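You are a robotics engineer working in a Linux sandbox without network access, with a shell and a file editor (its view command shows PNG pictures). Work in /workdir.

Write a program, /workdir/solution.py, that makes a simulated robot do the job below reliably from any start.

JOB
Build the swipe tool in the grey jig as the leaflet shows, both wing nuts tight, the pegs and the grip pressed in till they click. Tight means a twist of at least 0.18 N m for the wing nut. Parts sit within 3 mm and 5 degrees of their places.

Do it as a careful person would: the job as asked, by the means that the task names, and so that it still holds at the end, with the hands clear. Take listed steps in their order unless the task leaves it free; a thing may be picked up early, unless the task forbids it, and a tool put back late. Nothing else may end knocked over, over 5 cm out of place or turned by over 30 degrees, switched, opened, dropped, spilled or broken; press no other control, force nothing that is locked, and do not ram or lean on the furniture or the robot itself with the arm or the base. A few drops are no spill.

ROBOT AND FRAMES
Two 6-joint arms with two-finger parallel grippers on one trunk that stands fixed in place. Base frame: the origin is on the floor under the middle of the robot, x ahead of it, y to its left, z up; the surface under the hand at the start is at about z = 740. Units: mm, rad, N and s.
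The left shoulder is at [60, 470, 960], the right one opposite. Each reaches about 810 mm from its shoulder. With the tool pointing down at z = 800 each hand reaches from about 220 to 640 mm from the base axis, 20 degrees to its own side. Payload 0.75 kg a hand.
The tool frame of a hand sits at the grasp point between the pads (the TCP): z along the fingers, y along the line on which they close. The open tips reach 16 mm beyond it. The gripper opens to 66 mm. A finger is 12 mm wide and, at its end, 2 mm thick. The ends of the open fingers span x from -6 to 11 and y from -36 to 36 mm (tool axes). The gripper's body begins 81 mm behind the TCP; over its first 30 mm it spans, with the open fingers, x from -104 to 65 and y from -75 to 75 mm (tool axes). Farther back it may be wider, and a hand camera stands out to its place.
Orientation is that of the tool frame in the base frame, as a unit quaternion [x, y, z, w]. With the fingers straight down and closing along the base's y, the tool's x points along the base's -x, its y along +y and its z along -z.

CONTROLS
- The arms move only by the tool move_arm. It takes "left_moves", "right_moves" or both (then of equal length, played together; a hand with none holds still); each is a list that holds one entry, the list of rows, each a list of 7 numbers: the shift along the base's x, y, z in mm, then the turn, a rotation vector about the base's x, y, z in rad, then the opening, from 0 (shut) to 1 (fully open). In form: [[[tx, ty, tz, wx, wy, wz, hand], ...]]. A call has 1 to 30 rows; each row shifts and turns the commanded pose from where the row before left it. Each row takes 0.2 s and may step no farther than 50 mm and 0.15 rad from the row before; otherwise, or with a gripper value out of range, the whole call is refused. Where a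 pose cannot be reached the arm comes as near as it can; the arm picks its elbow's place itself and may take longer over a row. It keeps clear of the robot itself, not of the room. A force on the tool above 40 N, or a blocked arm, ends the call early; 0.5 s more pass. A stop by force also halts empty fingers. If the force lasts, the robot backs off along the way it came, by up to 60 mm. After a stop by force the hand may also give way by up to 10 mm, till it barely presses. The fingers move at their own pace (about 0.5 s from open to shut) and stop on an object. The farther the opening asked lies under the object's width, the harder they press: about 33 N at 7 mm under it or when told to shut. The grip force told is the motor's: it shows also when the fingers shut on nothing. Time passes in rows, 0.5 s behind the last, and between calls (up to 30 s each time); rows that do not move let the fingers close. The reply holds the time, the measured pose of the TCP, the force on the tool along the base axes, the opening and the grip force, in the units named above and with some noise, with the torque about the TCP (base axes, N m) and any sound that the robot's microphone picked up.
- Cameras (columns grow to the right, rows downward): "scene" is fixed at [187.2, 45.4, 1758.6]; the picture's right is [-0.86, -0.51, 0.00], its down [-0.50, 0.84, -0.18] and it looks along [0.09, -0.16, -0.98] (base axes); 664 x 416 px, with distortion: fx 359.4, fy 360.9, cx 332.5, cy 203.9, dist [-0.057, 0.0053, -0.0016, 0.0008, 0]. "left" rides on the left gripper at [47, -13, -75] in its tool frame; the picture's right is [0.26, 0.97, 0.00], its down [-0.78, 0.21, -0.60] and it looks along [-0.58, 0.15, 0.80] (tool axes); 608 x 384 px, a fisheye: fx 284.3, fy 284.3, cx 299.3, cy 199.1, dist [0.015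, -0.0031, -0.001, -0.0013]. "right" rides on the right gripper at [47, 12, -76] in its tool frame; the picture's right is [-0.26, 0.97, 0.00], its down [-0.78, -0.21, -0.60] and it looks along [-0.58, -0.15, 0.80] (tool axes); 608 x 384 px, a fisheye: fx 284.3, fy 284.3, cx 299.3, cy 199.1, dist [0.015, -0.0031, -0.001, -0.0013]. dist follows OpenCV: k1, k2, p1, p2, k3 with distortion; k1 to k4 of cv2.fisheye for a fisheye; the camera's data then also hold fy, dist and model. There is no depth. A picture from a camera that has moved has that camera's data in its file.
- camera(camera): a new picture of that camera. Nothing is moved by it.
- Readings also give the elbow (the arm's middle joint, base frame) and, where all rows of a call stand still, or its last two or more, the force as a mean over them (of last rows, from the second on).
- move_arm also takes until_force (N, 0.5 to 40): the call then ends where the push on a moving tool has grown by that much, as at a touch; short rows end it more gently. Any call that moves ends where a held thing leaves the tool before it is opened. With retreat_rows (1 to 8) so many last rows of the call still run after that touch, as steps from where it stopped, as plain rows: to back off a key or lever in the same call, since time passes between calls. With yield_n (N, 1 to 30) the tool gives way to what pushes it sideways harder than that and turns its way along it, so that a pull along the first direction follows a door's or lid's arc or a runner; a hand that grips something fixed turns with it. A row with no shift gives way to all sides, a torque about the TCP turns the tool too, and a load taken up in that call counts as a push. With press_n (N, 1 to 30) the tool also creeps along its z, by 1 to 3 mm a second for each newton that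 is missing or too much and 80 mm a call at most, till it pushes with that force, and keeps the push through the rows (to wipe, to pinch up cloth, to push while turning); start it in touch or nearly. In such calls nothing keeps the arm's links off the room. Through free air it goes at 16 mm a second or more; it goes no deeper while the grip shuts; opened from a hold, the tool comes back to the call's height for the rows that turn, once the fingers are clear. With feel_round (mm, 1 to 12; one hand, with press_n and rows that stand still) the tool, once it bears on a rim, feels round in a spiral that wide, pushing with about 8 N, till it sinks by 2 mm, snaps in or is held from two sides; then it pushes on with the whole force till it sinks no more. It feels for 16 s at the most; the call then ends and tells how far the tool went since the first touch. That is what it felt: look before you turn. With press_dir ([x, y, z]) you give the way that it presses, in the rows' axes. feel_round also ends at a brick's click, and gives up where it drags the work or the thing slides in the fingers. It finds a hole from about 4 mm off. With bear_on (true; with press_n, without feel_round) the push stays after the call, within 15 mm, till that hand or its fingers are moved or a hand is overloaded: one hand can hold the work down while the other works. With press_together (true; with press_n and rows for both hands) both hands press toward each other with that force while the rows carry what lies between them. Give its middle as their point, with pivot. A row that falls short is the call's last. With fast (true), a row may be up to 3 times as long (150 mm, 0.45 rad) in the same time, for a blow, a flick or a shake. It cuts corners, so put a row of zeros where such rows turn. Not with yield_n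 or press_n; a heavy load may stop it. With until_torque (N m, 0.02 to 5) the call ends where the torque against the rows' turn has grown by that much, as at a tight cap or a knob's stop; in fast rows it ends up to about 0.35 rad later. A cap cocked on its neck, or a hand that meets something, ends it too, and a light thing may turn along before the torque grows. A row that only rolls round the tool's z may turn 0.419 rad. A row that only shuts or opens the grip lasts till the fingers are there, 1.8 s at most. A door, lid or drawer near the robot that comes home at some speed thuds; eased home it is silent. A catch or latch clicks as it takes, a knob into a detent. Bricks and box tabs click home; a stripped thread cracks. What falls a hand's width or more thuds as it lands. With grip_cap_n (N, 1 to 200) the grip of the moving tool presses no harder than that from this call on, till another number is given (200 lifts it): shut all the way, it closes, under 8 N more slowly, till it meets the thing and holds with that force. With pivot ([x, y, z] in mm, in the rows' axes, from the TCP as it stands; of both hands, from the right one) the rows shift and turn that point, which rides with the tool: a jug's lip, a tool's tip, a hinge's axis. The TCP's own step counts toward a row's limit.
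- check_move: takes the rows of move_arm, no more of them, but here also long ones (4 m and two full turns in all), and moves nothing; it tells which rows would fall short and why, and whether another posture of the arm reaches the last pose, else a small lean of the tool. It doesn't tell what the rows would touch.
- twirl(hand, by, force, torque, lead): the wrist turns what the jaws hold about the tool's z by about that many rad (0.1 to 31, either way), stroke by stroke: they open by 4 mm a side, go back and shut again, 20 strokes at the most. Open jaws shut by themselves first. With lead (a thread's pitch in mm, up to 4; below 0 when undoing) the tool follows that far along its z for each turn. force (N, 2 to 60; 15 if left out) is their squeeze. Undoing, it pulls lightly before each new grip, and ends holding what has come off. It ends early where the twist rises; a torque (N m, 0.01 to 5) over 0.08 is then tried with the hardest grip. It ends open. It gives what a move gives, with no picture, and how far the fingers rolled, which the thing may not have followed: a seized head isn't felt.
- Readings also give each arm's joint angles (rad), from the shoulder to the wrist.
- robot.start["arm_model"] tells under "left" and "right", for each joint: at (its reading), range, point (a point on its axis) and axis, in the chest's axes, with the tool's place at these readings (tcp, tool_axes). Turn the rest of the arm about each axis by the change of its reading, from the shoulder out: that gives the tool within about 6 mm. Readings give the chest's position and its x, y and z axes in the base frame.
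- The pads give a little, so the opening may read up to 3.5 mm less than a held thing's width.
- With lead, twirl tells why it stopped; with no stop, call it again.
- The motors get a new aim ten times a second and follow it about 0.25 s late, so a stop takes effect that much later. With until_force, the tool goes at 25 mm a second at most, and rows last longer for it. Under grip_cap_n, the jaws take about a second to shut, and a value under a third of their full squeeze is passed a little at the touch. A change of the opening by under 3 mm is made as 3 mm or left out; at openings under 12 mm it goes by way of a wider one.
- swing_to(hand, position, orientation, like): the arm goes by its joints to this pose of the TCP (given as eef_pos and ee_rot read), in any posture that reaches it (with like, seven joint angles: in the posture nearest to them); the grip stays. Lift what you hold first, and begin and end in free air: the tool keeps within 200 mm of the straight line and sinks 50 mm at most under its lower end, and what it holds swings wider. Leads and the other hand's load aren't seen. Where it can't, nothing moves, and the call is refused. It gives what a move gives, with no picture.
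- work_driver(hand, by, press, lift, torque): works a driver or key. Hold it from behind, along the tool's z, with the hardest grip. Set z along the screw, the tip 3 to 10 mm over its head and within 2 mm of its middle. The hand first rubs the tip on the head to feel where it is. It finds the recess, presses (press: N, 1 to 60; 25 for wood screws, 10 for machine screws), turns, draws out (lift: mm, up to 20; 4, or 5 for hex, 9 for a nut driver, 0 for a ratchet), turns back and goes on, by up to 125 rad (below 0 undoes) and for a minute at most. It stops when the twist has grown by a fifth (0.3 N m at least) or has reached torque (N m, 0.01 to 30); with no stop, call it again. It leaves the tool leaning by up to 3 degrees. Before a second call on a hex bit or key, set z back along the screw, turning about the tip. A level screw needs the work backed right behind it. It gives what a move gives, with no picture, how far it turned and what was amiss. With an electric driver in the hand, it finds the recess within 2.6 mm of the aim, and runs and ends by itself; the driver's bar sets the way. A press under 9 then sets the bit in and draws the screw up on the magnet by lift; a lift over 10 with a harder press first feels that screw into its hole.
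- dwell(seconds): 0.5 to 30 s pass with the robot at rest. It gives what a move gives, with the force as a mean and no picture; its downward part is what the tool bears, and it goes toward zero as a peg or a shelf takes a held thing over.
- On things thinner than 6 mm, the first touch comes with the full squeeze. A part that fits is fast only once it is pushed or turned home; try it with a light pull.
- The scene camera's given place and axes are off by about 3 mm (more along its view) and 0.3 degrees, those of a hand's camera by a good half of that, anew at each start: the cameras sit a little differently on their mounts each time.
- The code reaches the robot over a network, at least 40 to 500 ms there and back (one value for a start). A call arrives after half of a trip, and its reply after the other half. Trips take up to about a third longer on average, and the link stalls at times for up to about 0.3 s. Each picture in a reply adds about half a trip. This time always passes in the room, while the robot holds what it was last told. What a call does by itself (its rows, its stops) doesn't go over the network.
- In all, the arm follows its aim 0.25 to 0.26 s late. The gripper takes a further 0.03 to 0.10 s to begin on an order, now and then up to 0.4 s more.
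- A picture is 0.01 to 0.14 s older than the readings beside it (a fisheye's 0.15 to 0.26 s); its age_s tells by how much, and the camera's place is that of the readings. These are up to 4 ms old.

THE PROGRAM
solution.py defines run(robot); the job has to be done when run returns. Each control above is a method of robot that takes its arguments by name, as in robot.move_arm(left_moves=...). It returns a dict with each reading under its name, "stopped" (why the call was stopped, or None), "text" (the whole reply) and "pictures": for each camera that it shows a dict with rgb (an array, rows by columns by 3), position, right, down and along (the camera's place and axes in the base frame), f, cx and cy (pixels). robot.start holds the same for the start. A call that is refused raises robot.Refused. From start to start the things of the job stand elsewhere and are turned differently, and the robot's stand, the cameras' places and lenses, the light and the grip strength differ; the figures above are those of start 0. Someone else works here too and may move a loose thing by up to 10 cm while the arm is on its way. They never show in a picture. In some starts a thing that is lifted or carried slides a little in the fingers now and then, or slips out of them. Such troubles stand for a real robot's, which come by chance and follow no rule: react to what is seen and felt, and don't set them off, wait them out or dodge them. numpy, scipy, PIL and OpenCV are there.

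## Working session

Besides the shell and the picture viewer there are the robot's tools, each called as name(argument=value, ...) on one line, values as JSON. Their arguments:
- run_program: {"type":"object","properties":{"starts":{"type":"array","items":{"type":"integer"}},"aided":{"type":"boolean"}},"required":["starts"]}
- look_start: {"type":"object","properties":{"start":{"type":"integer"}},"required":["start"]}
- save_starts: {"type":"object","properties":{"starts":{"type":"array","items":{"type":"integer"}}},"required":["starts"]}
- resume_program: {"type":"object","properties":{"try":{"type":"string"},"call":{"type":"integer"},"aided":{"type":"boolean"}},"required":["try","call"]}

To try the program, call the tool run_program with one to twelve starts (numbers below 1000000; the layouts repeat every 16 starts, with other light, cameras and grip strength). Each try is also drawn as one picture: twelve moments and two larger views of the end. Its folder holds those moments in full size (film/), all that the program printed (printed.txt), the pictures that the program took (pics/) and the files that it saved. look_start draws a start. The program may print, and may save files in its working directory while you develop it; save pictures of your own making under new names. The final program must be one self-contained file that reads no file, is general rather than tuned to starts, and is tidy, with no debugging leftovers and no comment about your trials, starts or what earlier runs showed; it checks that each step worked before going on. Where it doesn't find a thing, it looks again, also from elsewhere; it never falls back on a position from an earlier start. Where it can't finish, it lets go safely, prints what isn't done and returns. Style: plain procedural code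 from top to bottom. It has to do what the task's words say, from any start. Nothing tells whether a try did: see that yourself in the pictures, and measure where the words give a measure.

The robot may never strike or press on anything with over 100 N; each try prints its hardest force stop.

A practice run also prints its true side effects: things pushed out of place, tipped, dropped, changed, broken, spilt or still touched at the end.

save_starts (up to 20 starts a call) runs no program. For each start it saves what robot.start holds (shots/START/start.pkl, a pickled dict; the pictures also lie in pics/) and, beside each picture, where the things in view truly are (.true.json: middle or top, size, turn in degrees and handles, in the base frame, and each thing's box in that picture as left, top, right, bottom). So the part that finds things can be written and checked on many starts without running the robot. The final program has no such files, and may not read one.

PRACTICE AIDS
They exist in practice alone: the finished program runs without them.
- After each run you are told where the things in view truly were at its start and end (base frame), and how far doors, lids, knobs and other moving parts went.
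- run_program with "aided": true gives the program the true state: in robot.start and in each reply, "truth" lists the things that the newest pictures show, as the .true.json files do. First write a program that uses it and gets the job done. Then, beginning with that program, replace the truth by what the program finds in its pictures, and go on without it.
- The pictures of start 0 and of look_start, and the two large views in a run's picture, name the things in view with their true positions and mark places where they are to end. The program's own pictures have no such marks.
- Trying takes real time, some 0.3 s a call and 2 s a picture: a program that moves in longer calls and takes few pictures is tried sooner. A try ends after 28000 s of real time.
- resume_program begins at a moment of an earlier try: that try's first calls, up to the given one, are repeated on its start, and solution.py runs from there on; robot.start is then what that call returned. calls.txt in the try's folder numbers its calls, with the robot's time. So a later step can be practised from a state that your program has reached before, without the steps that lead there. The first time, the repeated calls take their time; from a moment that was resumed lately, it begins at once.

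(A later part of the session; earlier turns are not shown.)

```bash
cd /workdir/dev; cat src/65_plan.py src/70_carry.py src/75_insert.py src/80_nut.py src/90_main.py
```

```text
# ---------------------------------------------------------------- planning a part's way to its seat

def hold_costs(arm, part, places, grasps, room, graze=0.0):
    """Cost of holding the part at each place by each grasp, with the fingers opened by so much room."""
    tools = places[:, None] @ grasps.poses
    openings = np.tile(np.minimum(grasps.widths + room, FULL_OPEN), len(places))
    comfort = ease(arm, tools.reshape(-1, 4, 4), openings, obstacles(part)).reshape(tools.shape[:2])
    cost = 3 / (1 + comfort.clip(0)) - 2 * comfort.clip(None, 0) + 3 * abs(tools[..., 2, 1])
    cost += 4 * (1 + tools[..., 2, 2]) ** 2
    for T in world.misses:
        cost += 4 * np.exp(-(((tools - T) * (2, 2, 2, 0.07)) ** 2).sum((2, 3)))
    return np.where(comfort > -graze, cost, np.inf)


def either_hand(part, *question):
    return np.array([hold_costs(arm, part, *question) for arm in world.arms])


def best_few(grasps, costs, count):
    """The grasps of least cost for either hand, and those costs."""
    few = costs.min((0, 1)).argsort()[:np.clip((costs.min((0, 1)) < 100).sum(), 1, count)]
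    return Record(poses=grasps.poses[few], widths=grasps.widths[few]), costs[..., few]


def grounded(kind, T):
    """An attitude as a pose that has the kind's middle over the origin, and its lowest point at zero."""
    return shift(*-apply(T, kind.middle)[:2], -apply(T, kind.points)[:, 2].min()) @ T


def staging_spots(part, attitude):
    """Free spots to lay the part down between two grasps: on the jig, or on the table round it."""
    spots = [(x, y, PLATE_TOP) for x in (-70, -100) for y in (-62, 62)] + [(x, y, JIG_FOOT) for x in (-120, -40) for y in (-170, 170)]
    if np.ptp(part.kind.points[:, 1]) > 100:
        spots.append((-90, 0, 0))
    spots = jig_pose() @ np.array([shift(*spot) @ spin(Z, yaw) for spot in spots for yaw in range(0, 360, 15)])
    places = spots @ grounded(part.kind, attitude)
    points = part.kind.shape.edges[::4, :3] @ places[:, :3, :3].swapaxes(1, 2) + places[:, None, :3, 3]
    room = distance(points + 6 * Z, obstacles(part)).min(1)
    return spots[room >= min(5, room.max())]


def staging_places(part, attitude):
    return staging_spots(part, attitude) @ grounded(part.kind, attitude)


def loose_grasps(part):
    """Grasps from any side and at any depth, which leave it to the part to settle between the pads."""
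    points, middle, axes = apply(part.pose, part.kind.points), apply(part.pose, part.kind.middle), part.pose[:3, :3].T
    low, top, rows = points[:, 2].min(), points[:, 2].max(), []
    for skew in range(0, 360, 10):
        heading = bearing(axes[abs(axes[:, 2]).argmin()]) + skew
        along, across = turn(Z, heading).T[:2]
        width, length = 2 * abs((points - middle) @ across).max(), np.ptp(points @ along)
        rows += [(inv(part.pose) @ reaching(middle + side * along, heading, lean, middle[2] - level), width,
                  2 + abs(wrap(skew, 90)) / 15 + abs(lean) / 30 + abs(side) / 5 + max(level + 6 - (low + top) / 2, 0) / 2
                  + 100 * (width > 60))
                 for lean in range(-40, 51, 10) for side in length * np.array([0, -0.2, 0.2, -0.4, 0.4])
                 for level in np.arange(low + 0.8, max(top - 7, low + 1), 3.5) if width < 60 or skew == 0]
    return make_grasps(rows)


def slants(places):
    """Cost of each place's slant, against the most upright one."""
    slant = np.linalg.norm(places[:, 2, :2], axis=1, keepdims=True)
    return 40 * (slant - slant.min())


def best_place(arm, places):
    """The place that suits the way in which the arm's part now sits in the fingers."""
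    grasp = make_grasps([(inv(arm.held.in_hand), arm.width, 0)])
    costs = hold_costs(arm, arm.held, places, grasp, 6, 2) + slants(places)
    if costs.min() == np.inf:
        raise Failed(f"the {arm.held.kind.name} sits badly in the fingers")
    return places[costs.argmin()]


def cheapest(costs, places, grasps, **marks):
    """The move of least cost from a table by arm, place and grasp."""
    a, place, g = np.unravel_index(costs.argmin(), costs.shape)
    return Record(cost=costs.min(), arm=world.arms[a], place=places[place], grasp=grasps.poses[g], width=grasps.widths[g], **marks)


def plan(part, goals):
    """Next move: straight to a goal if one grasp serves for it, else to a place from where one does."""
    kind = part.kind
    start = either_hand(part, part.pose[None], kind.grasps, 10, 1) + kind.grasps.costs
    if kind is NUT_KIND and part.pose[2, 2] < 0.8:
        start += np.inf  # a lying nut rolls between the pads, so it is stood up first
    finish = either_hand(part, goals, kind.grasps, 6) + slants(goals)
    moves = [cheapest(start + finish, goals, kind.grasps, final=True, loose=False)]
    if moves[0].cost > 5:
        loose = loose_grasps(part)
        takes = [(*best_few(kind.grasps, start, 300), False),
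                 (*best_few(loose, either_hand(part, part.pose[None], loose, 6, 4) + loose.costs, 80), True)]
        last, finish = best_few(kind.grasps, finish.min(1, keepdims=True) + kind.grasps.costs, 30)
        for attitude, tips, toll in ((kind.rests[0], kind.tips, 2.5), (part.pose, [0], 7)):
            spots = staging_spots(part, attitude)
            onward = (either_hand(part, spots @ grounded(kind, attitude), last, 10, 1) + finish).min((0, 2)).clip(0, 15)
            for tip in tips:
                places = spots @ grounded(kind, spin(Y, tip) @ attitude)
                moves += [cheapest(start + either_hand(part, places, grasps, 10, 2) + onward[:, None] + abs(tip) / 25 + toll,
                                   places, grasps, final=False, loose=is_loose) for grasps, start, is_loose in takes]
    move = min(moves, key=lambda move: move.cost)
    if move.cost > 100:
        raise Failed(f"no hand can take the {kind.name} where it lies")
    return move
# ---------------------------------------------------------------- picking up and putting down

HOVER = 16.0


def doubt(T, across, up, tilt, yaw):
    """Own-frame covariance of a pose from its spreads in the base frame (mm, degrees)."""
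    back = np.kron(np.eye(2), T[:3, :3].T)
    return back @ np.diag(np.r_[across, across, up, np.radians([tilt, tilt, yaw])] ** 2) @ back.T


def way_out(T):
    """Upwards within the plane of the pads."""
    return unit(Z - T[2, 1] * T[:3, 1])


def back_out(arm, height=35):
    T = tool(arm)
    drive(arm, line(arm, T, shift(*way_out(T) * height) @ T, 12), learn=False)


def see_in_hand(arm):
    """Fits the held part in the hand's own picture: as it was grasped, unless it has clearly slid."""
    part, view = arm.held, look(arm)
    guess, about_pads = view.tool @ part.grasped, adjoint(inv(part.grasped) @ shift(*PAD))
    spread, wobble = about_pads * (0.7, 0.5, 0.7, 0.015, 0.04, 0.015), 0.15 if part.kind is NUT_KIND else 0.015
    found = judge([view], part.shape, fit([view], part.shape, guess, spread @ spread.T))
    swing = 0.1 if part.kind.long else 0.2
    slid = search([view], part.shape, guess[None], about_pads * (2.5, 0.4, 2.5, wobble, swing, wobble), 6000)
    report_hand(part, view, found, slid)  # DBG
    if slid.merit > 1.2 * found.merit + 0.25:
        found, part.grasped = slid, inv(view.tool) @ slid.pose
    part.in_hand = inv(view.tool) @ found.pose


def grasp(part, move):
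    """Closes the fingers on the part, after a last look at it from just above."""
    arm, up = move.arm, way_out(part.pose @ move.grasp)
    world.misses.append(part.pose @ move.grasp)
    set_fingers(arm, move.width + (7 if move.loose else 11))
    travel(arm, shift(*up * (HOVER + 14)) @ part.pose @ move.grasp)
    land(arm, shift(*up * HOVER) @ part.pose @ move.grasp, tolerance=2, tries=2)
    view = look(arm)
    found = judge([view], part.shape, fit([view], part.shape, part.pose, doubt(part.pose, 0.8, 0.5, 1, 1.5)))
    report_hover(part, view, found)  # DBG
    if found.match < 0.04:
        raise Failed(f"the {part.kind.name} is not where it was")
    part.pose = found.pose
    T = part.pose @ move.grasp
    land(arm, shift(*up * HOVER) @ T, tolerance=0.8, tries=4)
    afloat = np.clip(distance(apply(part.pose, part.kind.points), obstacles(part)).min(), 0, 2)
    sink(arm, (tool(arm) - T)[:3, 3] @ up + 1.5 + afloat * (not part.kind.long), 8, up)
    print('   at grasp', gap(tool(arm), T) * [1, 1, 1, 57, 57, 57])  # DBG
    width = set_fingers(arm, 0, part.kind.force, rows=7)
    print('   width', width, 'of', round(move.width, 1))  # DBG
    if width < 1 or not move.loose and not -4.5 < width - move.width < 2:
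        raise Failed(f"the fingers have not got the {part.kind.name} properly")
    world.misses.pop()
    part.grasped, part.holder, arm.held = inv(tool(arm)) @ part.pose, arm, part
    part.grasped[1, 3] = inv(move.grasp)[1, 3]
    part.in_hand = part.grasped


def take(part, goals):
    """Picks the part up for its next move towards the goals."""
    move = plan(part, goals)
    if move.arm is not part.seen_by and locate(part, move.arm):
        move = plan(part, goals)
    report_plan(part, move)  # DBG
    grasp(part, move)
    back_out(move.arm)
    if not move.loose:
        see_in_hand(move.arm)
    return move


def let_go(arm):
    part = arm.held
    if part:
        part.pose, part.holder, arm.held = plain(part.kind, where(part)), None, None
    set_fingers(arm, arm.width + 11)
    back_out(arm)


def put_down(arm, place):
    part = arm.held
    T = place @ inv(part.in_hand)
    travel(arm, raised(T, 30))
    land(arm, raised(T, 10), tolerance=1.5, tries=3)
    sink(arm, (where(part) - place)[2, 3])
    print('   put', gap(where(part), place) * [1, 1, 1, 57, 57, 57])  # DBG
    let_go(arm)


def recover():
    """After a mishap: lays down what is still held, and gets the hands open and up."""
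    for arm in world.arms:
        part = arm.held
        send(arm, [arm.command] * 4)
        if part and arm.width > 1 and not any(seat.kind is part.kind and engaged(part, seat) for seat in SEATS):
            try:
                back_out(arm)
                put_down(arm, best_place(arm, staging_places(part, where(part))))
            except Failed:
                let_go(arm)
        elif not arm.parked:
            let_go(arm)
# ---------------------------------------------------------------- getting a part into its seat

NUDGES = ((0, 0), (0, 0), (0.9, 0), (-0.9, 0), (0, 0.8), (0, -0.8), (1.8, 0), (-1.8, 0))


def push(arm, seat):
    """Presses the held part straight down, ever harder, unless it stands on a rim; then takes the load off."""
    part, base, fix, heard = arm.held, arm.command, np.zeros(3), ""
    start, pads = where(part)[:3, 3], apply(tool(arm), PAD)
    give = jacobian(arm, pads)[2] / JOINT_STIFFNESS
    for force in range(4, 41, 4):
        heard += send(arm, [nominal_pose(arm, nominal_angles(arm, shift(*fix) @ base) - force * give)] * 2)
        moved, load = where(part)[:3, 3] - start, np.linalg.norm(world.reply[arm.name + "_wrist_force"])
        fix = np.r_[fix[:2] - 0.5 * moved[:2], moved[2]]
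        report_push(arm, seat, force, heard)  # DBG
        if force >= 16 and height(part, seat) > seat.entry - 1 or force >= 28 and "snap" in heard or load > 33:
            break
    central = np.linalg.norm((pads - start)[:2]) < 8
    part.fast = central and height(part, seat) < 1.5
    send(arm, [shift(*fix) @ base] * 2)


def line_up(arm, seat, nudge):
    """Brings the held part to just above its seat; the nudge counts along and across the camera's view."""
    def over(room):
        return paddle_pose() @ raised(goal, seat.entry + room - seat.release) @ inv(part.in_hand)

    part, goal = arm.held, inv(paddle_pose()) @ best_place(arm, paddle_pose() @ seat.goals)
    travel(arm, over(20))
    see_in_hand(arm)
    tip = apply(part.in_hand, (0, 0, -seat.entry * seat.snaps))
    land(arm, over(6), tip, 1, tries=3)
    see_in_hand(arm)
    sight = bearing((where(part) - tool(arm) @ lens_in_hand(arm))[:3, 3])
    error = land(arm, shift(*turn(Z, sight) @ (*nudge, 0)) @ over(2.5), tip, 0.4, tries=20)
    report_over(arm, seat, nudge, error)  # DBG


def insert(arm, seat):
    """Lowers the held part onto its studs or presses it into its holes, and lets go."""
    part = arm.held
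    for nudge in NUDGES:
        line_up(arm, seat, nudge)
        free = feel_down(arm, height(part, seat) - seat.entry + (1 if seat.snaps else 5))
        if seat.snaps:
            push(arm, seat)
        see_in_hand(arm)
        report_over(arm, seat, 'down', 0)  # DBG
        if (free or seat.snaps) and height(part, seat) < seat.entry - 3:
            if not seat.snaps:
                sink(arm, max(height(part, seat) - seat.release, 0) + 1)
            report_over(arm, seat, 'release', 0)  # DBG
            return let_go(arm)
        back_out(arm, 20)
    raise Failed(f"the {seat.name} does not go in")
# ---------------------------------------------------------------- tightening a wing nut

FORK, FORK_LEAD, FORK_POINT, FORK_LEVEL = 19.0, 44.0, FINGERTIP + Z, 9.0
SNUG, TIGHT = 0.17, 0.38


def on_stud(seat, height, yaw=0):
    return paddle_pose() @ shift(*seat.place[:2, 3], height) @ spin(Z, yaw)


def orbits(part, seat):
    """For each arm and slant: tool poses all round the hand's own axis, with the half-open fingers like a fork
    astride the nut, and how far the wrist can roll on from each."""
    found, things = [], obstacles(part)
    for arm in world.arms:
        heading = outward(arm, middle(part)) - bearing(paddle_pose()[:, 0])
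        for lean, aside in [(0, 0)] + [(lean, aside) for lean in range(4, 37, 4) for aside in (-30, 0, 30)]:
            grasps = pose(facing(heading + aside, lean), FORK_LEVEL * Z) @ spins(5) @ shift(*-FORK_POINT)
            tools = paddle_pose() @ seat.place @ grasps
            angles, fine = angles_for(arm, tools), ease(arm, tools, FORK, things) > 1.5
            onward = fine & np.roll(fine, -1) & (abs(angles - np.roll(angles, -1, 0)).max(1) < 0.3)
            found.append(Record(arm=arm, grasps=grasps, cost=2 * lean + 150 * max(0.9 - angles[:, 2].mean(), 0) ** 2,
                                spans=5 * np.array([np.r_[np.roll(onward, -k), False].argmin() for k in range(72)])))
    return found


def plan_stroke(part, options, wanted):
    """The cheapest stroke that turns the nut about as far as wanted. The lead is the angle between the closing line
    and the wings: the fingers come down between the wings, and meet them when the lead has shrunk."""
    best = Record(worth=-np.inf)
    for option in options:
        leads = (bearing(option.grasps[:, :2, 1].T) - bearing((inv(paddle_pose()) @ part.pose)[:, 1])) % 180
        progress = np.minimum(option.spans + FORK_LEAD - leads, wanted)
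        worth = 80 * progress / wanted - option.cost - 0.3 * abs(leads - 85) - 25 * (option.arm is not part.seen_by)
        worth[(abs(leads - 90) > 25) | (progress < 40)] = -np.inf
        k = worth.argmax()
        if worth[k] > best.worth:
            idle = leads[k] - FORK_LEAD
            best = Record(worth=worth[k], arm=option.arm, grasp=option.grasps[k], idle=idle, span=idle + progress[k])
    if best.worth == -np.inf:
        raise Failed("no hand can turn the wing nut any farther")
    return best


def steer(arm, target, roll=0.0):
    """Rolls the wrist, while its other joints and the shoulder draw the fork to the target; returns the miss."""
    T, aim, joints = tool(arm), nominal_angles(arm, arm.command), [1, 3, 4]
    here = apply(T, FORK_POINT)
    wanted = 0.6 * (target - here) + here - apply(T @ spin(Z, roll), FORK_POINT)
    aim[joints] += np.linalg.solve(jacobian(arm, here)[:3, joints], wanted)
    aim[5] += np.radians(roll)
    send(arm, [nominal_pose(arm, aim)] * 3)
    report_steer(arm, target, roll)  # DBG
    return apply(tool(arm), FORK_POINT) - target


def turn_nut(part, seat, stroke, snug):
    """One stroke, cut short when the nut is tight or the fork strays; returns the torque and the nut's expected turn."""
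    arm, T = stroke.arm, on_stud(seat, height(part, seat)) @ stroke.grasp
    target, turned, torque = apply(T, FORK_POINT), 0, 0
    set_fingers(arm, FORK)
    travel(arm, raised(T, 28))
    drive(arm, line(arm, tool(arm), raised(T, 16), 5), learn=False)
    for step in range(7):
        miss = steer(arm, target)
        if miss[2] < 1.2 or step > 1 and miss[2] > 6:
            break
    while turned < stroke.span and torque < TIGHT and np.linalg.norm(miss) < 5:
        step = min(8 if snug or torque > SNUG else 20, stroke.span - turned)
        miss, turned = steer(arm, target, step), turned + step
        torque = -np.array(world.reply[arm.name + "_torque"]) @ tool(arm)[:3, 2]
    report_stroke(stroke, turned, torque, miss)  # DBG
    set_fingers(arm, FORK + 8)
    send(arm, [arm.command @ spin(Z, -8)])
    back_out(arm, 28)
    part.seen_by = arm
    return torque * (np.linalg.norm(miss) < 5), max(turned - stroke.idle, 0)


def see_nut(part, seat, turned):
    """Finds how the nut stands after a turn by about so much; returns how far it has truly turned."""
    def yaw(T):
        return bearing((inv(paddle_pose()) @ T)[:, 0])

    before, level = yaw(part.pose), height(part, seat)
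    unsettle_paddle()
    set_fingers(part.seen_by, 50)
    view = look(part.seen_by)
    guesses = [on_stud(seat, level - turned / 360, before - turned + more) for more in range(-36, 73, 4)]
    found = max((judge([view], NUT, fit([view], NUT, T, doubt(T, 0.5, 0.5, 0.3, 5))) for T in guesses), key=lambda found: found.merit)
    report_nut(part, view, found, turned, before)  # DBG
    part.pose = found.pose
    if found.match < 0.14 and not (locate(part, part.seen_by) and engaged(part, seat)):
        raise Failed("the wing nut is not to be seen on its stud")
    turned += wrap(before - yaw(part.pose) - turned, 180)
    part.pose = on_stud(seat, max(level - turned / 360, seat.place[2, 3]), yaw(part.pose))
    return turned


def tighten(part, seat):
    """Turns the nut stroke by stroke, until it has twice held against the torque."""
    options, torque = orbits(part, seat), 0
    for _ in range(30):
        was_tight, snug = torque >= TIGHT, torque >= SNUG
        torque, turned = turn_nut(part, seat, plan_stroke(part, options, 70 if snug else 270), snug)
        turned = see_nut(part, seat, turned)
        if was_tight and torque >= TIGHT and abs(turned) < 25:
            part.fast = True
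            return
    raise Failed("the wing nut does not get tight")
# ---------------------------------------------------------------- the job

def clear_the_way():
    """Moves one small part from where the sheet would shut it in; tells whether none is left there."""
    for part in world.parts:
        if not part.kind.long and distance(apply(part.pose, part.kind.points), [(SHEET, paddle_pose())]).min() < 35:
            part = confirm(part)
            move = take(part, staging_places(part, part.kind.rests[0]))
            put_down(move.arm, move.place)
            return False
    return True


def fill(seat):
    """Looks how far a seat's part has got and takes it one step farther; tells whether it is home."""
    loose = [part for part in world.parts if part.kind is seat.kind and not part.seat]
    target = apply(paddle_pose(), seat.place[:3, 3])
    part = confirm(min(loose, key=lambda part: np.linalg.norm(middle(part) - target))) if loose else hunt(seat.kind)
    report_state(part, seat)  # DBG
    home = part.fast and height(part, seat) < seat.place[2, 3] + 1.8
    if not engaged(part, seat):
        part.fast = False
        move = take(part, paddle_pose() @ seat.goals)
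        if move.final:
            insert(move.arm, seat)
        else:
            put_down(move.arm, move.place)
    elif seat.snaps and not home:
        move = plan(part, part.pose[None])
        grasp(part, move)
        push(move.arm, seat)
        let_go(move.arm)
    elif seat.kind is NUT_KIND and not home:
        tighten(part, seat)
    else:
        yaw = bearing((inv(paddle_pose()) @ part.pose)[:, 0]) if seat.kind is NUT_KIND else 0
        part.seat, part.pose = seat, paddle_pose() @ seat.place @ spin(Z, yaw)
    return part.seat is seat


def persist(step, *arguments):
    """Repeats a step until it tells that it is done, tidying up after each mishap."""
    world.misses, mishaps, untidy = [], 0, False
    for _ in range(24):
        try:
            if untidy:
                recover()
            untidy = False
            checkpoint(f'c{world.robot.calls}')  # DBG
            if step(*arguments):
                return
        except Failed as trouble:
            mishaps, untidy = mishaps + 1, True
            if mishaps > 9:
                raise
            print(f"Trying again: {trouble}.")
    raise Failed("a part keeps coming to lie wrongly")


def run(robot):
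    vars(world).update(robot=robot, jig_found=False, parts=[], furniture=[], views=[], misses=[])
    start_calibration()
    world.arms = [make_arm(name, index, robot.start) for index, name in enumerate(("left", "right"))]
    try:
        for arm in world.arms:
            calibrate_arm(arm)
        pin_jig()
        take_stock()
        persist(clear_the_way)
        for seat in SEATS:
            persist(fill, seat)
        print("The swipe tool is built.")
    except (Failed, robot.Refused) as trouble:
        undone = [seat.name for seat in SEATS if not any(part.seat is seat for part in world.parts)]
        print(f"Given up: {trouble}. Not done: {', '.join(undone)}.")
    try:
        recover()
        for arm in world.arms:
            park(arm)
    except (Failed, robot.Refused) as trouble:
        print(f"The hands may not be clear: {trouble}.")
```

```bash
cd /workdir/dev; cat dbg.py exp/common.py exp/full.py build.py lib.py show.py tr.py; ls; ls exp; ls /workdir; ls /workdir/tries 2>/dev/null | tail
```

```text
import pickle, time, json, base64, zlib
np.set_printoptions(precision=2, suppress=True, linewidth=200)
TRACE, VIEWS = [], []
say = print
vars(world).update(jig_found=False, parts=[], furniture=[], views=[], misses=[])
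def debug_to_file():
    global print
    f = open('debug.txt', 'w')
    print = lambda *a: say(*a, file=f, flush=True)
def trace(arm, rows, reply):
    TRACE.append(dict(arm=arm.name, rows=rows, command=arm.command.copy(), aim=arm.aim.copy(), way=arm.way.copy(), droop=arm.droop.copy(), play=arm.play.copy(),
                      reading=arm.reading.copy(), tool=tool(arm), reply={k: v for k, v in reply.items() if k != 'pictures'}))
def keep(view):
    d = {k: v for k, v in vars(view).items() if k not in ('arm', 'rgb', 'covers', 'fields')}
    d.update(name=view.arm.name, jpg=cv2.imencode('.png', view.rgb.astype(np.uint8))[1], paddle=paddle_pose(), call=len(TRACE), tag=getattr(world, 'tag', ''))
    view.index = len(VIEWS)
    VIEWS.append(d)
def dump():
    st = dict(state=world.state, covariance=world.covariance, arms=[{k: v for k, v in vars(a).items() if k != 'held'} for a in world.arms], things=getattr(world, 'things', None), jig=jig_pose())
    pickle.dump(dict(trace=TRACE, views=VIEWS, **st), open('log.pkl', 'wb'))
def load_view(d):
    v = Record(**d); v.rgb = cv2.imdecode(d['jpg'], 1); v.covers = []; v.fields = {}
    if hasattr(v, 'focal'): v.lens = np.r_[v.focal, v.centre, v.lens[:4][::-1]].tolist()
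    return v
def canvas(view, s=2):
    return cv2.resize(view.rgb[..., ::-1].clip(0, 255).astype(np.uint8), None, fx=s, fy=s, interpolation=cv2.INTER_CUBIC)
def dots(im, uv, s=2, col=(0, 255, 0), r=10):
    for p in (uv + .5) * s - .5:
        if np.abs(p).max() < 9000: cv2.circle(im, (int(round(p[0] * 16)), int(round(p[1] * 16))), r, col, -1, cv2.LINE_AA, 4)
    return im
def overlay(view, items, s=2, im=None):
    im = canvas(view, s) if im is None else im
    for k, (shape, T) in enumerate(items):
        dots(im, edge_geometry(view, T, visible_edges(view, shape, T))[0], s, [(0, 255, 0), (255, 0, 255), (255, 255, 0), (0, 0, 255)][k % 4])
    return im
def crop(im, view, point, s, half):
    c = ((pixels(view, np.array(point, float)) + .5) * s).astype(int)
    return cv2.getRectSubPix(im, (2 * half, 2 * half), (float(c[0]) - .5, float(c[1]) - .5))
def tile(ims, cols):
    ims = list(ims)
    while len(ims) % cols: ims.append(ims[0] * 0)
    return np.vstack([np.hstack(ims[k:k + cols]) for k in range(0, len(ims), cols)])
SHAPES = lambda: {'swipe sheet': SHEET, 'rubber strip': RUBBER, 'clamp bar': BAR, 'wing nut': NUT, 'guide peg': PEG, 'teal grip': GRIP}
def truth_map(things, J):
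    c = ([t['centre'] for t in things if t['name'] == 'swipe paddle'] + [J[:3, 3] - (67.5, 0, 0)])[0]
    return J @ shift(-(round((c[0] + 67.5 - 445.5) / 50) * 50 + 445.5), -(round((c[1] - 25) / 50) * 50 + 25), -761)
def truth_pose(t, M):
    T, n, tilt = M @ pose(turn(Z, t['yaw']), t['centre']), t['name'], t.get('tilt', 0)
    if n == 'swipe sheet': return T @ spin(Z, 90) @ shift(-16, 0, -1)
    if n == 'rubber strip': return T @ spin(Z, 90) @ shift(0, 0, -1.5)
    if n == 'clamp bar': return T @ spin(Z, 90) @ shift(0, 0, -3)
    if n == 'wing nut': return T @ spin(X, tilt) @ spin(Z, 90) @ shift(0, 0, -9)
    if n == 'guide peg': return T @ spin(Y, tilt) @ shift(0, 0, -8)
    if n == 'teal grip': return T @ spin(Z, 90) @ shift(0, 0, -3)
    return T
TRUE_NAME = {'sheet': 'swipe sheet', 'rubber strip': 'rubber strip', 'clamp bar': 'clamp bar', 'wing nut': 'wing nut', 'peg': 'guide peg', 'grip': 'teal grip'}
DEG = np.array([1, 1, 1, 57.3, 57.3, 57.3])
def vec(v, n=1): return '[' + ' '.join(f'{x:.{n}f}' for x in v) + ']'
def true_of(part, T=None):
    things = [t for t in getattr(world.robot, 'truth', []) if t['name'] == TRUE_NAME[part.kind.name]]
    if not things: return ''
    if getattr(world, 'things', None) is None: world.things = list(world.robot.seen.values())
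    m = apply(where(part) if T is None else T, part.kind.middle); M = truth_map(world.things, jig_pose())
    t = min(things, key=lambda t: np.linalg.norm(apply(M, t['centre']) - m))
    return f"true{vec(apply(M, t['centre']) - m, 0)} tilt {t.get('tilt')}"
def stamp(): return f"#{world.robot.calls} v{len(VIEWS) - 1}"
def mark(part, view, T): VIEWS[view.index].setdefault('fits', []).append((TRUE_NAME[part.kind.name], T))
def spot(part): return vec(apply(inv(paddle_pose()), middle(part)), 0)
def report_locate(part, best, views):
    for v in views: mark(part, v, best.pose)
    print(stamp(), 'locate', part.kind.name, part.seen_by.name[0], spot(part), 'n', len(views), f'match {best.match:.2f} merit {best.merit:.1f} moved', vec(apply(best.pose, part.kind.middle) - middle(part), 0), f'tilt {angle(plain(part.kind, best.pose)[:3, 2], Z):.0f}', true_of(part, best.pose))
def report_state(part, seat):
    world.tag = seat.name
    print(stamp(), '==', seat.name, spot(part), 'engaged' if engaged(part, seat) else 'loose', f'h {height(part, seat):.1f}' if engaged(part, seat) else '', 'fast' * part.fast)
def report_plan(part, m):
    lean = lambda T: round(angle((T @ m.grasp)[:3, 2], -Z))
    print(stamp(), 'plan', m.arm.name[0], f'cost {m.cost:.1f}', 'loose' * m.loose, f'lean {lean(part.pose)}>{lean(m.place)}', 'at', vec(apply(m.grasp, PAD), 0), 'final' if m.final else 'stage ' + vec(apply(inv(paddle_pose()) @ m.place, part.kind.middle), 0))
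def report_hover(part, view, f):
    mark(part, view, f.pose)
    print(stamp(), f'  hover share {f.share:.2f} match {f.match:.2f}', vec(gap(f.pose, part.pose) * DEG), true_of(part, f.pose))
def report_hand(part, view, f, slid):
    took = slid.merit > 1.2 * f.merit + 0.25; mark(part, view, f.pose); mark(part, view, slid.pose)
    own = lambda T: vec(gap(inv(view.tool) @ T, part.grasped) * DEG)
    print(stamp(), f'  hand {f.share:.2f} {f.match:.2f} {f.merit:.1f}', own(f.pose), f'SLID {slid.merit:.1f} {own(slid.pose)}' if took else f'({slid.merit:.1f})', 'cal' * bool(view.calibrated), true_of(part, (slid if took else f).pose))
def report_over(arm, seat, nudge, error):
    part = arm.held; r = inv(paddle_pose()) @ where(part)
    print(stamp(), f'  over {nudge} err {error:.1f}', vec(r[:3, 3] - (*seat.place[:2, 3], 0)), f'tilt {angle(r[:3, 2], Z):.1f} yaw {wrap(bearing(r[:, 0]), 180):.1f} F', vec(world.reply[arm.name + '_wrist_force'], 0), true_of(part))
def report_push(arm, seat, force, heard):
    r = inv(paddle_pose()) @ where(arm.held)
    print(f'     push {force}', vec(r[:3, 3] - seat.place[:3, 3]), vec(world.reply[arm.name + '_wrist_force'], 0), 'snap' * heard.count('snap'))
def true_paddle():
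    for t in getattr(world.robot, 'truth', []):
        if t['name'] == 'swipe paddle': return f"P{t['centre']} {t['yaw']} {t.get('tilt')}"
    return ''
STEER = []
def report_steer(arm, target, roll):
    tq = -np.array(world.reply[arm.name + "_torque"]) @ tool(arm)[:3, 2]
    miss = (apply(tool(arm), FORK_POINT) - target) @ turn(Z, outward(arm, target))
    STEER.append(f'{roll:.0f}:{vec(miss)}{100 * tq:.0f}')
    if tq > 0.17 and 'truth' in world.robot.start and LOOK_LOADED:
        world.robot.camera(camera=arm.name)
        print('       ', f'{tq:.2f}', vec(world.reply[arm.name + '_wrist_force'], 0), vec(miss), arm.width, true_paddle(), [t['yaw'] for t in getattr(world.robot, 'truth', []) if t['name'] == 'wing nut'])
LOOK_LOADED = True
def report_stroke(s, turned, torque, miss):
    worst = np.abs([[float(x) for x in t[t.index('[') + 1:t.index(']')].split()] for t in STEER if not t.startswith('0:')] or [miss]).max(0)
    print(stamp(), f'  stroke {s.arm.name[0]} lean {angle(s.grasp[:3, 2], -Z):.0f} q2 {s.arm.reading[2]:.2f} idle {s.idle:.0f} span {turned:.0f}/{s.span:.0f} down {sum(t.startswith("0:") for t in STEER)} worst', vec(worst), 'tq', ' '.join(t.split(']')[1] for t in STEER if not t.startswith('0:')))
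    print('         ~', ' '.join(STEER)); STEER.clear()
def report_nut(part, view, f, turned, before):
    mark(part, view, f.pose); r = inv(paddle_pose()) @ f.pose
    print(f'      nut match {f.match:.2f} z {r[2, 3]:.1f} turned {turned:.0f}{wrap(before - bearing(r[:, 0]) - turned, 180):+.0f}', 'cal' * bool(view.calibrated), true_of(part, f.pose))
class Counted:
    def __init__(self, robot, calls=0): self.r, self.calls, self.Refused, self.start = robot, calls, robot.Refused, robot.start; self.seen = {(t['name'], tuple(t.get('centre', ()))): t for t in robot.start.get('truth', [])}
    def __getattr__(self, name):
        def call(**k):
            self.calls += 1
            reply = getattr(self.r, name)(**k)
            for t in reply.get('truth', []): self.seen[t['name'], tuple(t.get('centre', ()))] = t
            if 'truth' in reply: self.truth = reply['truth']
            return reply
        return call
def checkpoint(name):
    robot = world.robot; d = {k: v for k, v in vars(world).items() if k not in ('robot', 'reply', 'views', 'layers')}
    class P(pickle.Pickler):
        def persistent_id(self, o):
            if o is Record: return 'Record'
            if any(o is s for s in SEATS): return 'SEATS[%d]' % SEATS.index(o)
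            if isinstance(o, Record) and (hasattr(o, 'solids') or hasattr(o, 'twins')):
                for k, v in globals().items():
                    if v is o and k.isupper(): return k
    with open(f'cp_{name}.pkl', 'wb') as f: P(f).dump(d)
    print(f'== checkpoint {name} call {robot.calls} t={world.reply["time_s"]} cpu={time.process_time():.0f}')
def restore(blob):
    import io
    class U(pickle.Unpickler):
        def persistent_load(self, k): return eval(k)
    vars(world).update(U(io.BytesIO(blob)).load())
def begin(robot):
    world.robot, world.jig_found, world.parts, world.furniture = Counted(robot), False, [], []; world.views = []
    debug_to_file()
    if RESUME:
        restore(zlib.decompress(base64.b64decode(RESUME[0]))); world.robot.calls = RESUME[1]; world.reply = robot.start
        return world.arms
    start_calibration()
    world.arms = [make_arm(n, i, robot.start) for i, n in enumerate(('left', 'right'))]
    return world.arms
def guarded(f):
    import traceback
    def run(robot):
        try: f(robot)
        except Exception: say(traceback.format_exc())
        finally: dump()
    return run
KINDS={'swipe sheet': SHEET_KIND, 'rubber strip': RUBBER_KIND, 'clamp bar': BAR_KIND, 'wing nut': NUT_KIND, 'guide peg': PEG_KIND, 'teal grip': GRIP_KIND}
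@guarded
def run(robot):
    begin(robot)
    try:
        if not RESUME:
            world.tag = 'cal'
            for arm in world.arms: calibrate_arm(arm)
            pin_jig(); world.tag = 'survey'; take_stock(); checkpoint('stock')
        if not any(p.seat for p in world.parts): persist(clear_the_way)
        for k, seat in enumerate(SEATS):
            if not any(p.seat is seat for p in world.parts):
                persist(fill, seat); checkpoint(f's{k}')
        say('built', world.reply['time_s'], 'calls', world.robot.calls, 'views', len(VIEWS), 'cpu', round(time.process_time()))
    except (Failed, robot.Refused) as trouble:
        say('GIVEN UP', world.tag, trouble)
    recover()
    for arm in world.arms: park(arm)
import sys,glob,os,re
def resume():
    if len(sys.argv)<4: return 'RESUME = None'
    import zlib,base64
    if sys.argv[2].endswith('.pkl'): return 'RESUME = %r, %s'%(base64.b64encode(zlib.compress(open(sys.argv[2],'rb').read())).decode(),sys.argv[3])
    folder=sorted(glob.glob('/workdir/runs/'+sys.argv[2]+'*'),key=len)[0]
    call=int(re.findall(r'== checkpoint %s call (\d+)'%sys.argv[3],open(folder+'/debug.txt').read())[-1])
    print('resume',os.path.basename(folder),'call',call)
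    return 'RESUME = %r, %d'%(base64.b64encode(zlib.compress(open(folder+'/cp_%s.pkl'%sys.argv[3],'rb').read())).decode(),call)
def source(exp=None,final=False,upto='99'):
    d=os.path.dirname(os.path.abspath(__file__))
    parts=[open(f).read().strip('\n') for f in sorted(glob.glob(d+'/src/*.py')) if os.path.basename(f)[:2]<=upto]
    if not final: parts.insert(2,open(d+'/dbg.py').read())
    if exp: parts.append(resume());parts.append(open(d+'/exp/common.py').read());parts.append(open(d+'/exp/'+exp+'.py').read())
    s='\n\n\n'.join(parts)+'\n'
    if final: s=''.join(l for l in s.splitlines(True) if '# DBG' not in l)
    return s
if __name__=='__main__':
    a=sys.argv[1] if len(sys.argv)>1 else None
    s=source(None,True) if a=='final' else source(a)
    compile(s,'solution.py','exec');open('/workdir/solution.py','w').write(s);print(len(s.splitlines()),'lines')
import sys,os;sys.path.insert(0,'/workdir/dev')
import build
_s=build.source(); open('/tmp/sol_dev.py','w').write(_s)
exec(compile(_s,'/tmp/sol_dev.py','exec'))
import sys,glob
exec(open('/workdir/dev/lib.py').read())
L=pickle.load(open(sorted(glob.glob('/workdir/runs/'+sys.argv[1]+'*'),key=len)[0]+'/log.pkl','rb'))
V=L['views']
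if len(sys.argv)==2:
    print(' '.join(f"{k}:{v['name'][0]}/{v['tag']}" for k,v in enumerate(V)));sys.exit()
ks=eval('np.r_['+sys.argv[2]+']'); s=float(sys.argv[3]) if len(sys.argv)>3 else 1; half=int(sys.argv[4]) if len(sys.argv)>4 else 0
world.parts=[];ims=[]
for k in ks:
    v=load_view(V[k]); v.covers=finger_covers(v); fits=V[k].get('fits',[])
    im=overlay(v,[(SHAPES()[n],T) for n,T in fits],s)
    if half:
        p=apply(v.paddle,eval(sys.argv[5])) if len(sys.argv)>5 else apply(fits[0][1],(0,0,6)) if fits else apply(v.paddle,(0,0,15))
        im=crop(im,v,p,s,half)
    cv2.putText(im,f"{k} {v.name[0]} {v.tag}",(4,16),0,.55,(0,255,255),1,cv2.LINE_AA); ims.append(im)
cv2.imwrite('/tmp/m.png',tile(ims,max(1,min(len(ims),1850//ims[0].shape[1]))))
import sys,glob
exec(open('/workdir/dev/lib.py').read())
L=pickle.load(open(sorted(glob.glob('/workdir/runs/'+sys.argv[1]+'*'),key=len)[0]+'/log.pkl','rb'))
tr=L['trace']
for rng in sys.argv[2:]:
    v,a,b=map(int,rng.split(':')); c=L['views'][v]['call']; P=L['views'][v]['paddle']
    for k in range(c+a,c+b):
        t=tr[k]; r=t['reply']; n=t['arm']
        print(k,len(t['rows']),'pad',vec(apply(inv(P)@t['tool'],PAD)),'q',vec(t['reading'],1),'aim-',vec(1e3*(t['aim']-t['reading']),0),'dr',vec(1e3*t['droop'][:3],0),'pl',vec(1e3*(t['play']*t['way'])[:3],0),'F',vec(r[n+'_wrist_force'],0),r[n+'_width'],(r['stopped'] or '')[:9])
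    print()
base0.py
build.py
cam.py
cp_032_431.pkl
data.py
dbg.py
edge0.py
exp
kin.py
lib.py
mkcp.py
mont.py
nut_boss_version.txt
prof.py
refnut.py
refshape.py
show.py
simfork.py
simnut.py
simplan.py
src
sub.py
t1.py
t2.py
t3.py
tr.py
tsearch.py
tstock.py
views_004_start15.pkl
views_004_start3.pkl
common.py
e10.py
e11.py
e12.py
e13.py
e14.py
e15.py
e16.py
e17.py
e18.py
e19.py
e20.py
e21.py
e22.py
e23.py
e5.py
e7.py
e8.py
e9.py
full.py
probe.py
probe2.py
roll.py
touch.py
dev
pics
runs
shots
solution.py
start0
```

```bash
cd /workdir/runs; ls; cd 033_start41; ls | head -50; grep -v '^         ~' debug.txt | tail -60; cat printed.txt | tail -20
```

```text
002_start0
003_start0
004_start15
004_start3
005_start0
006_start0
007_start0
008_start0
008_start3
009_start0
010_start0
010_start3
011_start0
012_start0
012_start3
013_start0
014_start0
015_start0
016_start0
017_start0
018_start0
019_start0
020_start0
021_start0
022_start0
023_start0
024_start15
024_start3
025_start15
025_start3
026_start16
026_start17
026_start18
026_start20
026_start21
026_start22
026_start23
026_start24
026_start25
026_start26
026_start27
026_start28
027_start0
027_start3
028_start3
029_start32
029_start33
029_start34
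029_start35
029_start36
029_start37
029_start40
029_start41
029_start42
029_start44
030_start41
031_start41
032_start41
033_start41
calls.txt
cp_c1038.pkl
cp_c1389.pkl
cp_c1397.pkl
cp_c1446.pkl
cp_c498.pkl
cp_c548.pkl
cp_c580.pkl
cp_c872.pkl
cp_c949.pkl
cp_c956.pkl
cp_c977.pkl
cp_s3.pkl
cp_s4.pkl
debug.txt
film
film.png
log.pkl
pics
printed.txt
solution.py
      nut match 0.22 z 16.2 turned 0+0 cal true[0 1 -0] tilt 0
#1097 v67   stroke l lean 16 q2 0.64 idle 39 span 220/220 down 3 worst [1.8 2.5 3.1] tq -3 -2 -2 4 7 4 0 -2 7 8 9
      nut match 0.17 z 15.7 turned 181-4 cal true[-1 1 0] tilt 0
#1121 v68   stroke l lean 16 q2 0.62 idle 41 span 225/225 down 3 worst [2.3 2.5 3.8] tq -5 8 0 4 1 -0 10 7 3 7 5 3
      nut match 0.19 z 15.2 turned 184-7 cal true[0 0 -0] tilt 0
#1145 v69   stroke l lean 16 q2 0.62 idle 38 span 225/225 down 3 worst [1.8 1.5 1.7] tq -3 8 11 9 -2 5 1 -4 2 12 12 7
      nut match 0.19 z 14.7 turned 187+3 cal true[-1 -0 0] tilt 0
#1168 v70   stroke l lean 16 q2 0.62 idle 43 span 220/220 down 3 worst [1.8 2.5 3.7] tq -2 -4 8 1 0 5 5 2 7 8 12
      nut match 0.19 z 14.3 turned 177-3 cal true[0 -0 -0] tilt 0
#1193 v71   stroke l lean 16 q2 0.62 idle 42 span 225/225 down 4 worst [2.3 2.1 3.1] tq -3 -2 0 4 4 5 2 10 8 2 7 4
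      nut match 0.17 z 13.7 turned 183-5 cal true[-1 1 0] tilt 0
#1207 v72   stroke l lean 16 q2 0.65 idle 40 span 40/225 down 3 worst [1.1 2.5 4.7] tq -7 -2
      nut match 0.25 z 13.4 turned 0+5 cal true[-1 0 1] tilt 0
#1228 v73   stroke l lean 16 q2 0.62 idle 40 span 220/220 down 2 worst [2.2 3.1 1.9] tq -6 2 1 10 6 8 7 4 7 12 10
      nut match 0.18 z 13.2 turned 180-6 cal true[-1 0 -0] tilt 0
#1252 v74   stroke l lean 16 q2 0.61 idle 39 span 225/225 down 3 worst [2.2 2.2 3.3] tq 3 6 5 10 1 1 6 6 9 9 3 7
      nut match 0.19 z 12.7 turned 186+1 cal true[-1 -0 0] tilt 0
#1275 v75   stroke l lean 16 q2 0.62 idle 41 span 220/220 down 3 worst [2.5 2.9 1.4] tq 3 -2 4 2 4 3 12 1 1 10 0
      nut match 0.19 z 12.2 turned 179+1 cal true[-1 0 -0] tilt 0
#1297 v76   stroke l lean 16 q2 0.61 idle 41 span 220/220 down 2 worst [1.2 1.8 2.0] tq 2 -1 9 10 2 1 7 -5 1 3 3
      nut match 0.19 z 11.7 turned 179+2 cal true[-1 0 0] tilt 0
#1319 v77   stroke l lean 16 q2 0.62 idle 42 span 220/220 down 2 worst [2.0 2.1 2.1] tq -4 10 10 10 1 1 1 1 2 8 14
      nut match 0.15 z 11.1 turned 178-5 cal true[-1 1 -0] tilt 0
        0.20 [-8 9 0] [2.2 4.9 1.3] 20.4 P[427.0, -24.0, 769.0] -90.0 0 [-114.0, 36.0]
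#1344 v78   stroke l lean 16 q2 0.62 idle 40 span 220/225 down 4 worst [2.2 4.9 1.3] tq -1 -2 -4 9 -4 -4 8 8 9 4 20
      nut match 0.22 z 10.7 turned 180-12 cal true[-1 1 0] tilt 0
        0.33 [4 -4 -2] [1.5 0.5 -1.7] 20.7 P[427.0, -24.0, 769.0] -90.0 1 [-114.0, 23.0]
        0.41 [11 -13 -2] [1.4 0.3 -0.8] 20.7 P[427.0, -24.0, 769.0] -90.0 1 [-114.0, 17.0]
#1363 v79   stroke l lean 16 q2 0.67 idle 43 span 68/240 down 4 worst [1.5 1.6 3.2] tq 5 6 33 41
      nut match 0.21 z 10.7 turned 25-5 cal true[-1 0 0] tilt 0
        0.24 [2 -3 -0] [-0.2 -2.2 -0.6] 20.1 P[427.0, -24.0, 769.0] -90.0 1 [-114.0, 16.0]
        0.53 [5 -6 0] [0.2 -1.8 -0.4] 21.1 P[427.0, -24.0, 769.0] -90.0 1 [-114.0, 12.0]
#1384 v80   stroke l lean 16 q2 0.66 idle 42 span 56/112 down 4 worst [0.6 2.3 2.6] tq 4 -5 6 3 3 24 53
      nut match 0.18 z 10.9 turned 14-9 cal true[0 0 0] tilt 0
== checkpoint c1389 call 1389 t=2723.0 cpu=56
#1397 v84 locate wing nut l [-0 36 20] n 3 match 0.20 merit 3.4 moved [0 0 -0] tilt 0 true[-0 0 0] tilt 0
#1397 v84 == second wing nut [0 36 20] engaged h 10.7 fast
== checkpoint s4 call 1397 t=2740.8 cpu=57
== checkpoint c1397 call 1397 t=2740.8 cpu=57
#1405 v87 locate peg r [-193 -193 -14] n 3 match 0.16 merit 2.5 moved [0 0 0] tilt 92 true[-0 0 0] tilt 90
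#1405 v87 == first peg [-192 -193 -14] loose  
#1405 v87 plan r cost 3.8  lean 32>60 at [0 0 14] final
#1411 v88   hover share 0.49 match 0.08 [0.7 0.1 -0.1 -0.2 -0.1 0.1] true[-1 0 0] tilt 90
   at grasp [0.04 0.65 0.27 0.1  0.04 0.35]
   width 12.6 of 14
#1416 v89   hand 0.72 0.19 1.3 [0.3 0.0 0.4 -0.0 -1.7 0.1] (1.7)  true[-0 -0 -0] tilt 91
#1419 v90   hand 1.00 0.36 2.5 [0.3 -0.0 0.7 0.0 -1.2 -0.0] (2.4) cal true[-0 -1 0] tilt 2
#1422 v91   hand 0.91 0.26 1.8 [0.4 0.0 0.3 0.0 -0.7 0.0] (1.1) cal true[-0 -0 0] tilt 0
#1426 v91   over (0, 0) err 0.4 [0.3 -0.3 9.9] tilt 0.2 yaw 69.9 F [-6 -4 6] true[-2 -4 -2] tilt 4
     felt [-0.1 -0.0 -0.0 -0.0]
     push 4 [2.4 1.4 9.9] [-9 -6 13] 
     push 8 [2.6 1.6 9.8] [-1 -3 14] 
     push 12 [2.5 2.2 9.7] [2 0 17] 
     push 16 [2.5 2.6 9.5] [3 2 17] 
#1436 v92   hand 0.11 -0.03 -0.2 [-0.1 -0.1 -0.2 0.0 0.2 -0.0] SLID 2.4 [5.1 -0.6 -0.6 -1.1 13.5 -0.2] cal true[-3 -4 2] tilt 8
#1436 v92   over down err 0.0 [1.0 -0.9 6.0] tilt 13.3 yaw 70.9 F [7 5 1] true[-3 -4 2] tilt 8
Trying again: the peg sits badly in the fingers.
   put [ 0.03  0.67 -1.01  0.28  0.46 -0.11]
== checkpoint c1446 call 1446 t=2848.5 cpu=60
#1453 v95 locate peg r [-69 -62 6] n 3 match 0.34 merit 5.6 moved [15 -1 -8] tilt 91 true[0 -0 0] tilt 90
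Traceback (most recent call last):
  File "solution.py", line 2020, in run
    try: f(robot)
         ~^^^^^^^
  File "solution.py", line 2047, in run
    persist(fill, seat); checkpoint(f's{k}')
    ~~~~~~~^^^^^^^^^^^^
  File "solution.py", line 1945, in persist
    if step(*arguments):
       ~~~~^^^^^^^^^^^^
  File "solution.py", line 1914, in fill
    report_state(part, seat)  # DBG
    ~~~~~~~~~~~~^^^^^^^^^^^^
  File "solution.py", line 185, in report_state
    print(stamp(), '==', seat.name, spot(part), 'engaged' if engaged(part, seat) else 'loose', f'h {height(part, seat):.1f}' if engaged(part, seat) else '', 'fast' * part.fast)
                                                                                                                                                             ~~~~~~~^~~~~~~~~~~
TypeError: can't multiply sequence by non-int of type 'numpy.bool'
```

```bash
cd /workdir/dev; python3 tr.py 033_start41 90:0:16; sed -n '1415,1440p' ../runs/033_start41/calls.txt | cut -c1-200; ls ../runs/033_start41/film ../runs/033_start41/pics | head -40
```

```text
887 8 pad [-1.5 -80.9 27.4] q [0.5 0.9 1.6 1.9 0.7 -2.4] aim- [-1 -1 5 14 -4 -3] dr [-0 -34 -1] pl [4 7 -4] F [-8 -4 6] 12.6 
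888 8 pad [0.3 -82.6 27.4] q [0.5 0.9 1.6 1.9 0.7 -2.4] aim- [-1 -1 6 16 -2 -5] dr [-0 -34 -1] pl [4 7 -4] F [-7 -5 7] 12.6 
889 8 pad [0.7 -82.6 24.6] q [0.5 0.9 1.6 1.9 0.7 -2.5] aim- [-0 1 6 19 0 -11] dr [-0 -34 -1] pl [4 7 -4] F [-8 -5 5] 12.6 
890 8 pad [0.4 -83.1 24.1] q [0.5 0.9 1.6 1.9 0.7 -2.5] aim- [1 1 5 17 -2 -6] dr [-0 -34 -1] pl [4 7 -4] F [-8 -4 6] 12.6 
891 8 pad [-0.0 -81.8 23.6] q [0.5 1.0 1.6 1.9 0.7 -2.5] aim- [0 -2 7 14 -6 1] dr [-0 -34 -1] pl [4 7 -4] F [-8 -4 6] 12.6 
892 8 pad [0.2 -82.7 23.4] q [0.5 1.0 1.6 1.9 0.7 -2.5] aim- [1 -1 5 9 -6 2] dr [-0 -34 -1] pl [4 7 -4] F [-6 -4 6] 12.6 
893 2 pad [1.0 -82.1 23.5] q [0.5 1.0 1.6 1.9 0.7 -2.5] aim- [1 -3 6 -1 -6 8] dr [-0 -34 -1] pl [4 7 -4] F [-8 -5 7] 12.6 
894 2 pad [1.1 -82.0 23.5] q [0.5 1.0 1.6 1.9 0.7 -2.5] aim- [1 -4 8 3 -8 6] dr [-0 -34 -1] pl [4 7 -4] F [-7 -5 6] 12.6 
895 2 pad [1.3 -81.8 23.5] q [0.5 1.0 1.6 1.9 0.7 -2.5] aim- [1 -5 9 2 -9 7] dr [-0 -34 -1] pl [4 7 -4] F [-9 -5 7] 12.6 
896 2 pad [1.4 -81.6 23.5] q [0.5 1.0 1.5 1.9 0.7 -2.5] aim- [1 -6 9 0 -11 11] dr [-0 -34 -1] pl [4 7 -4] F [-7 -4 8] 12.6 
897 2 pad [2.3 -81.1 23.4] q [0.5 1.0 1.5 1.9 0.7 -2.5] aim- [1 -9 13 -0 -11 6] dr [-0 -34 -1] pl [4 7 -4] F [-9 -6 13] 12.6 
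898 2 pad [2.4 -80.9 23.3] q [0.5 1.0 1.5 1.9 0.7 -2.5] aim- [2 -11 15 -0 -15 8] dr [-0 -34 -1] pl [4 7 -4] F [-1 -3 14] 12.6 
899 2 pad [2.3 -80.3 23.2] q [0.5 1.0 1.5 1.9 0.7 -2.5] aim- [-1 -10 12 -14 -11 20] dr [-0 -34 -1] pl [4 7 -4] F [2 0 17] 12.6 
900 2 pad [2.2 -79.8 23.0] q [0.5 1.0 1.5 1.9 0.7 -2.5] aim- [-3 -10 11 -20 -9 29] dr [-0 -34 -1] pl [4 7 -4] F [3 2 17] 12.6 
901 2 pad [1.2 -80.3 22.9] q [0.5 1.0 1.6 1.9 0.7 -2.5] aim- [-2 -9 9 -15 -12 28] dr [-0 -34 -1] pl [4 7 -4] F [7 5 1] 12.6 
902 3 pad [-0.9 -80.2 36.9] q [0.5 0.9 1.6 1.9 0.7 -2.4] aim- [1 -14 7 21 -5 -7] dr [-0 -34 -1] pl [0 -7 4] F [10 4 -9] 12.6 

1415 2790.8 s move_arm
1416 2790.9 s camera
1417 2797.9 s move_arm
1418 2798.7 s move_arm
1419 2798.9 s camera
1420 2801.4 s move_arm
1421 2803.6 s move_arm
1422 2803.8 s camera
1423 2806.3 s move_arm
1424 2808.7 s move_arm
1425 2810.9 s move_arm
1426 2813.2 s move_arm
1427 2814.2 s move_arm
1428 2815.3 s move_arm
1429 2816.3 s move_arm
1430 2817.4 s move_arm
1431 2818.4 s move_arm
1432 2819.5 s move_arm
1433 2820.5 s move_arm
1434 2821.6 s move_arm
1435 2822.7 s move_arm
1436 2822.8 s camera
1437 2824.3 s move_arm
1438 2825.8 s move_arm
1439 2827.2 s move_arm
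1440 2828.7 s move_arm
../runs/033_start41/film:
00_728s.png
01_810s.png
02_952s.png
03_1056s.png
04_1236s.png
05_1372s.png
06_1606s.png
07_1781s.png
08_2081s.png
09_2309s.png
10_2694s.png
11_2867s.png

../runs/033_start41/pics:
1008_right.json
1008_right.png
1013_right.json
1013_right.png
1016_right.json
1016_right.png
1018_right.json
1018_right.png
1021_right.json
1021_right.png
1023_right.json
1023_right.png
1025_right.json
1025_right.png
1027_right.json
1027_right.png
1032_right.json
1032_right.png
1045_left.json
1045_left.png
1047_left.json
1047_left.png
1049_left.json
1049_left.png
1054_left.json
```

```bash
cd /workdir/dev; python3 show.py 033_start41 "90,91,92" 1.0
```

```text
(no output)
```

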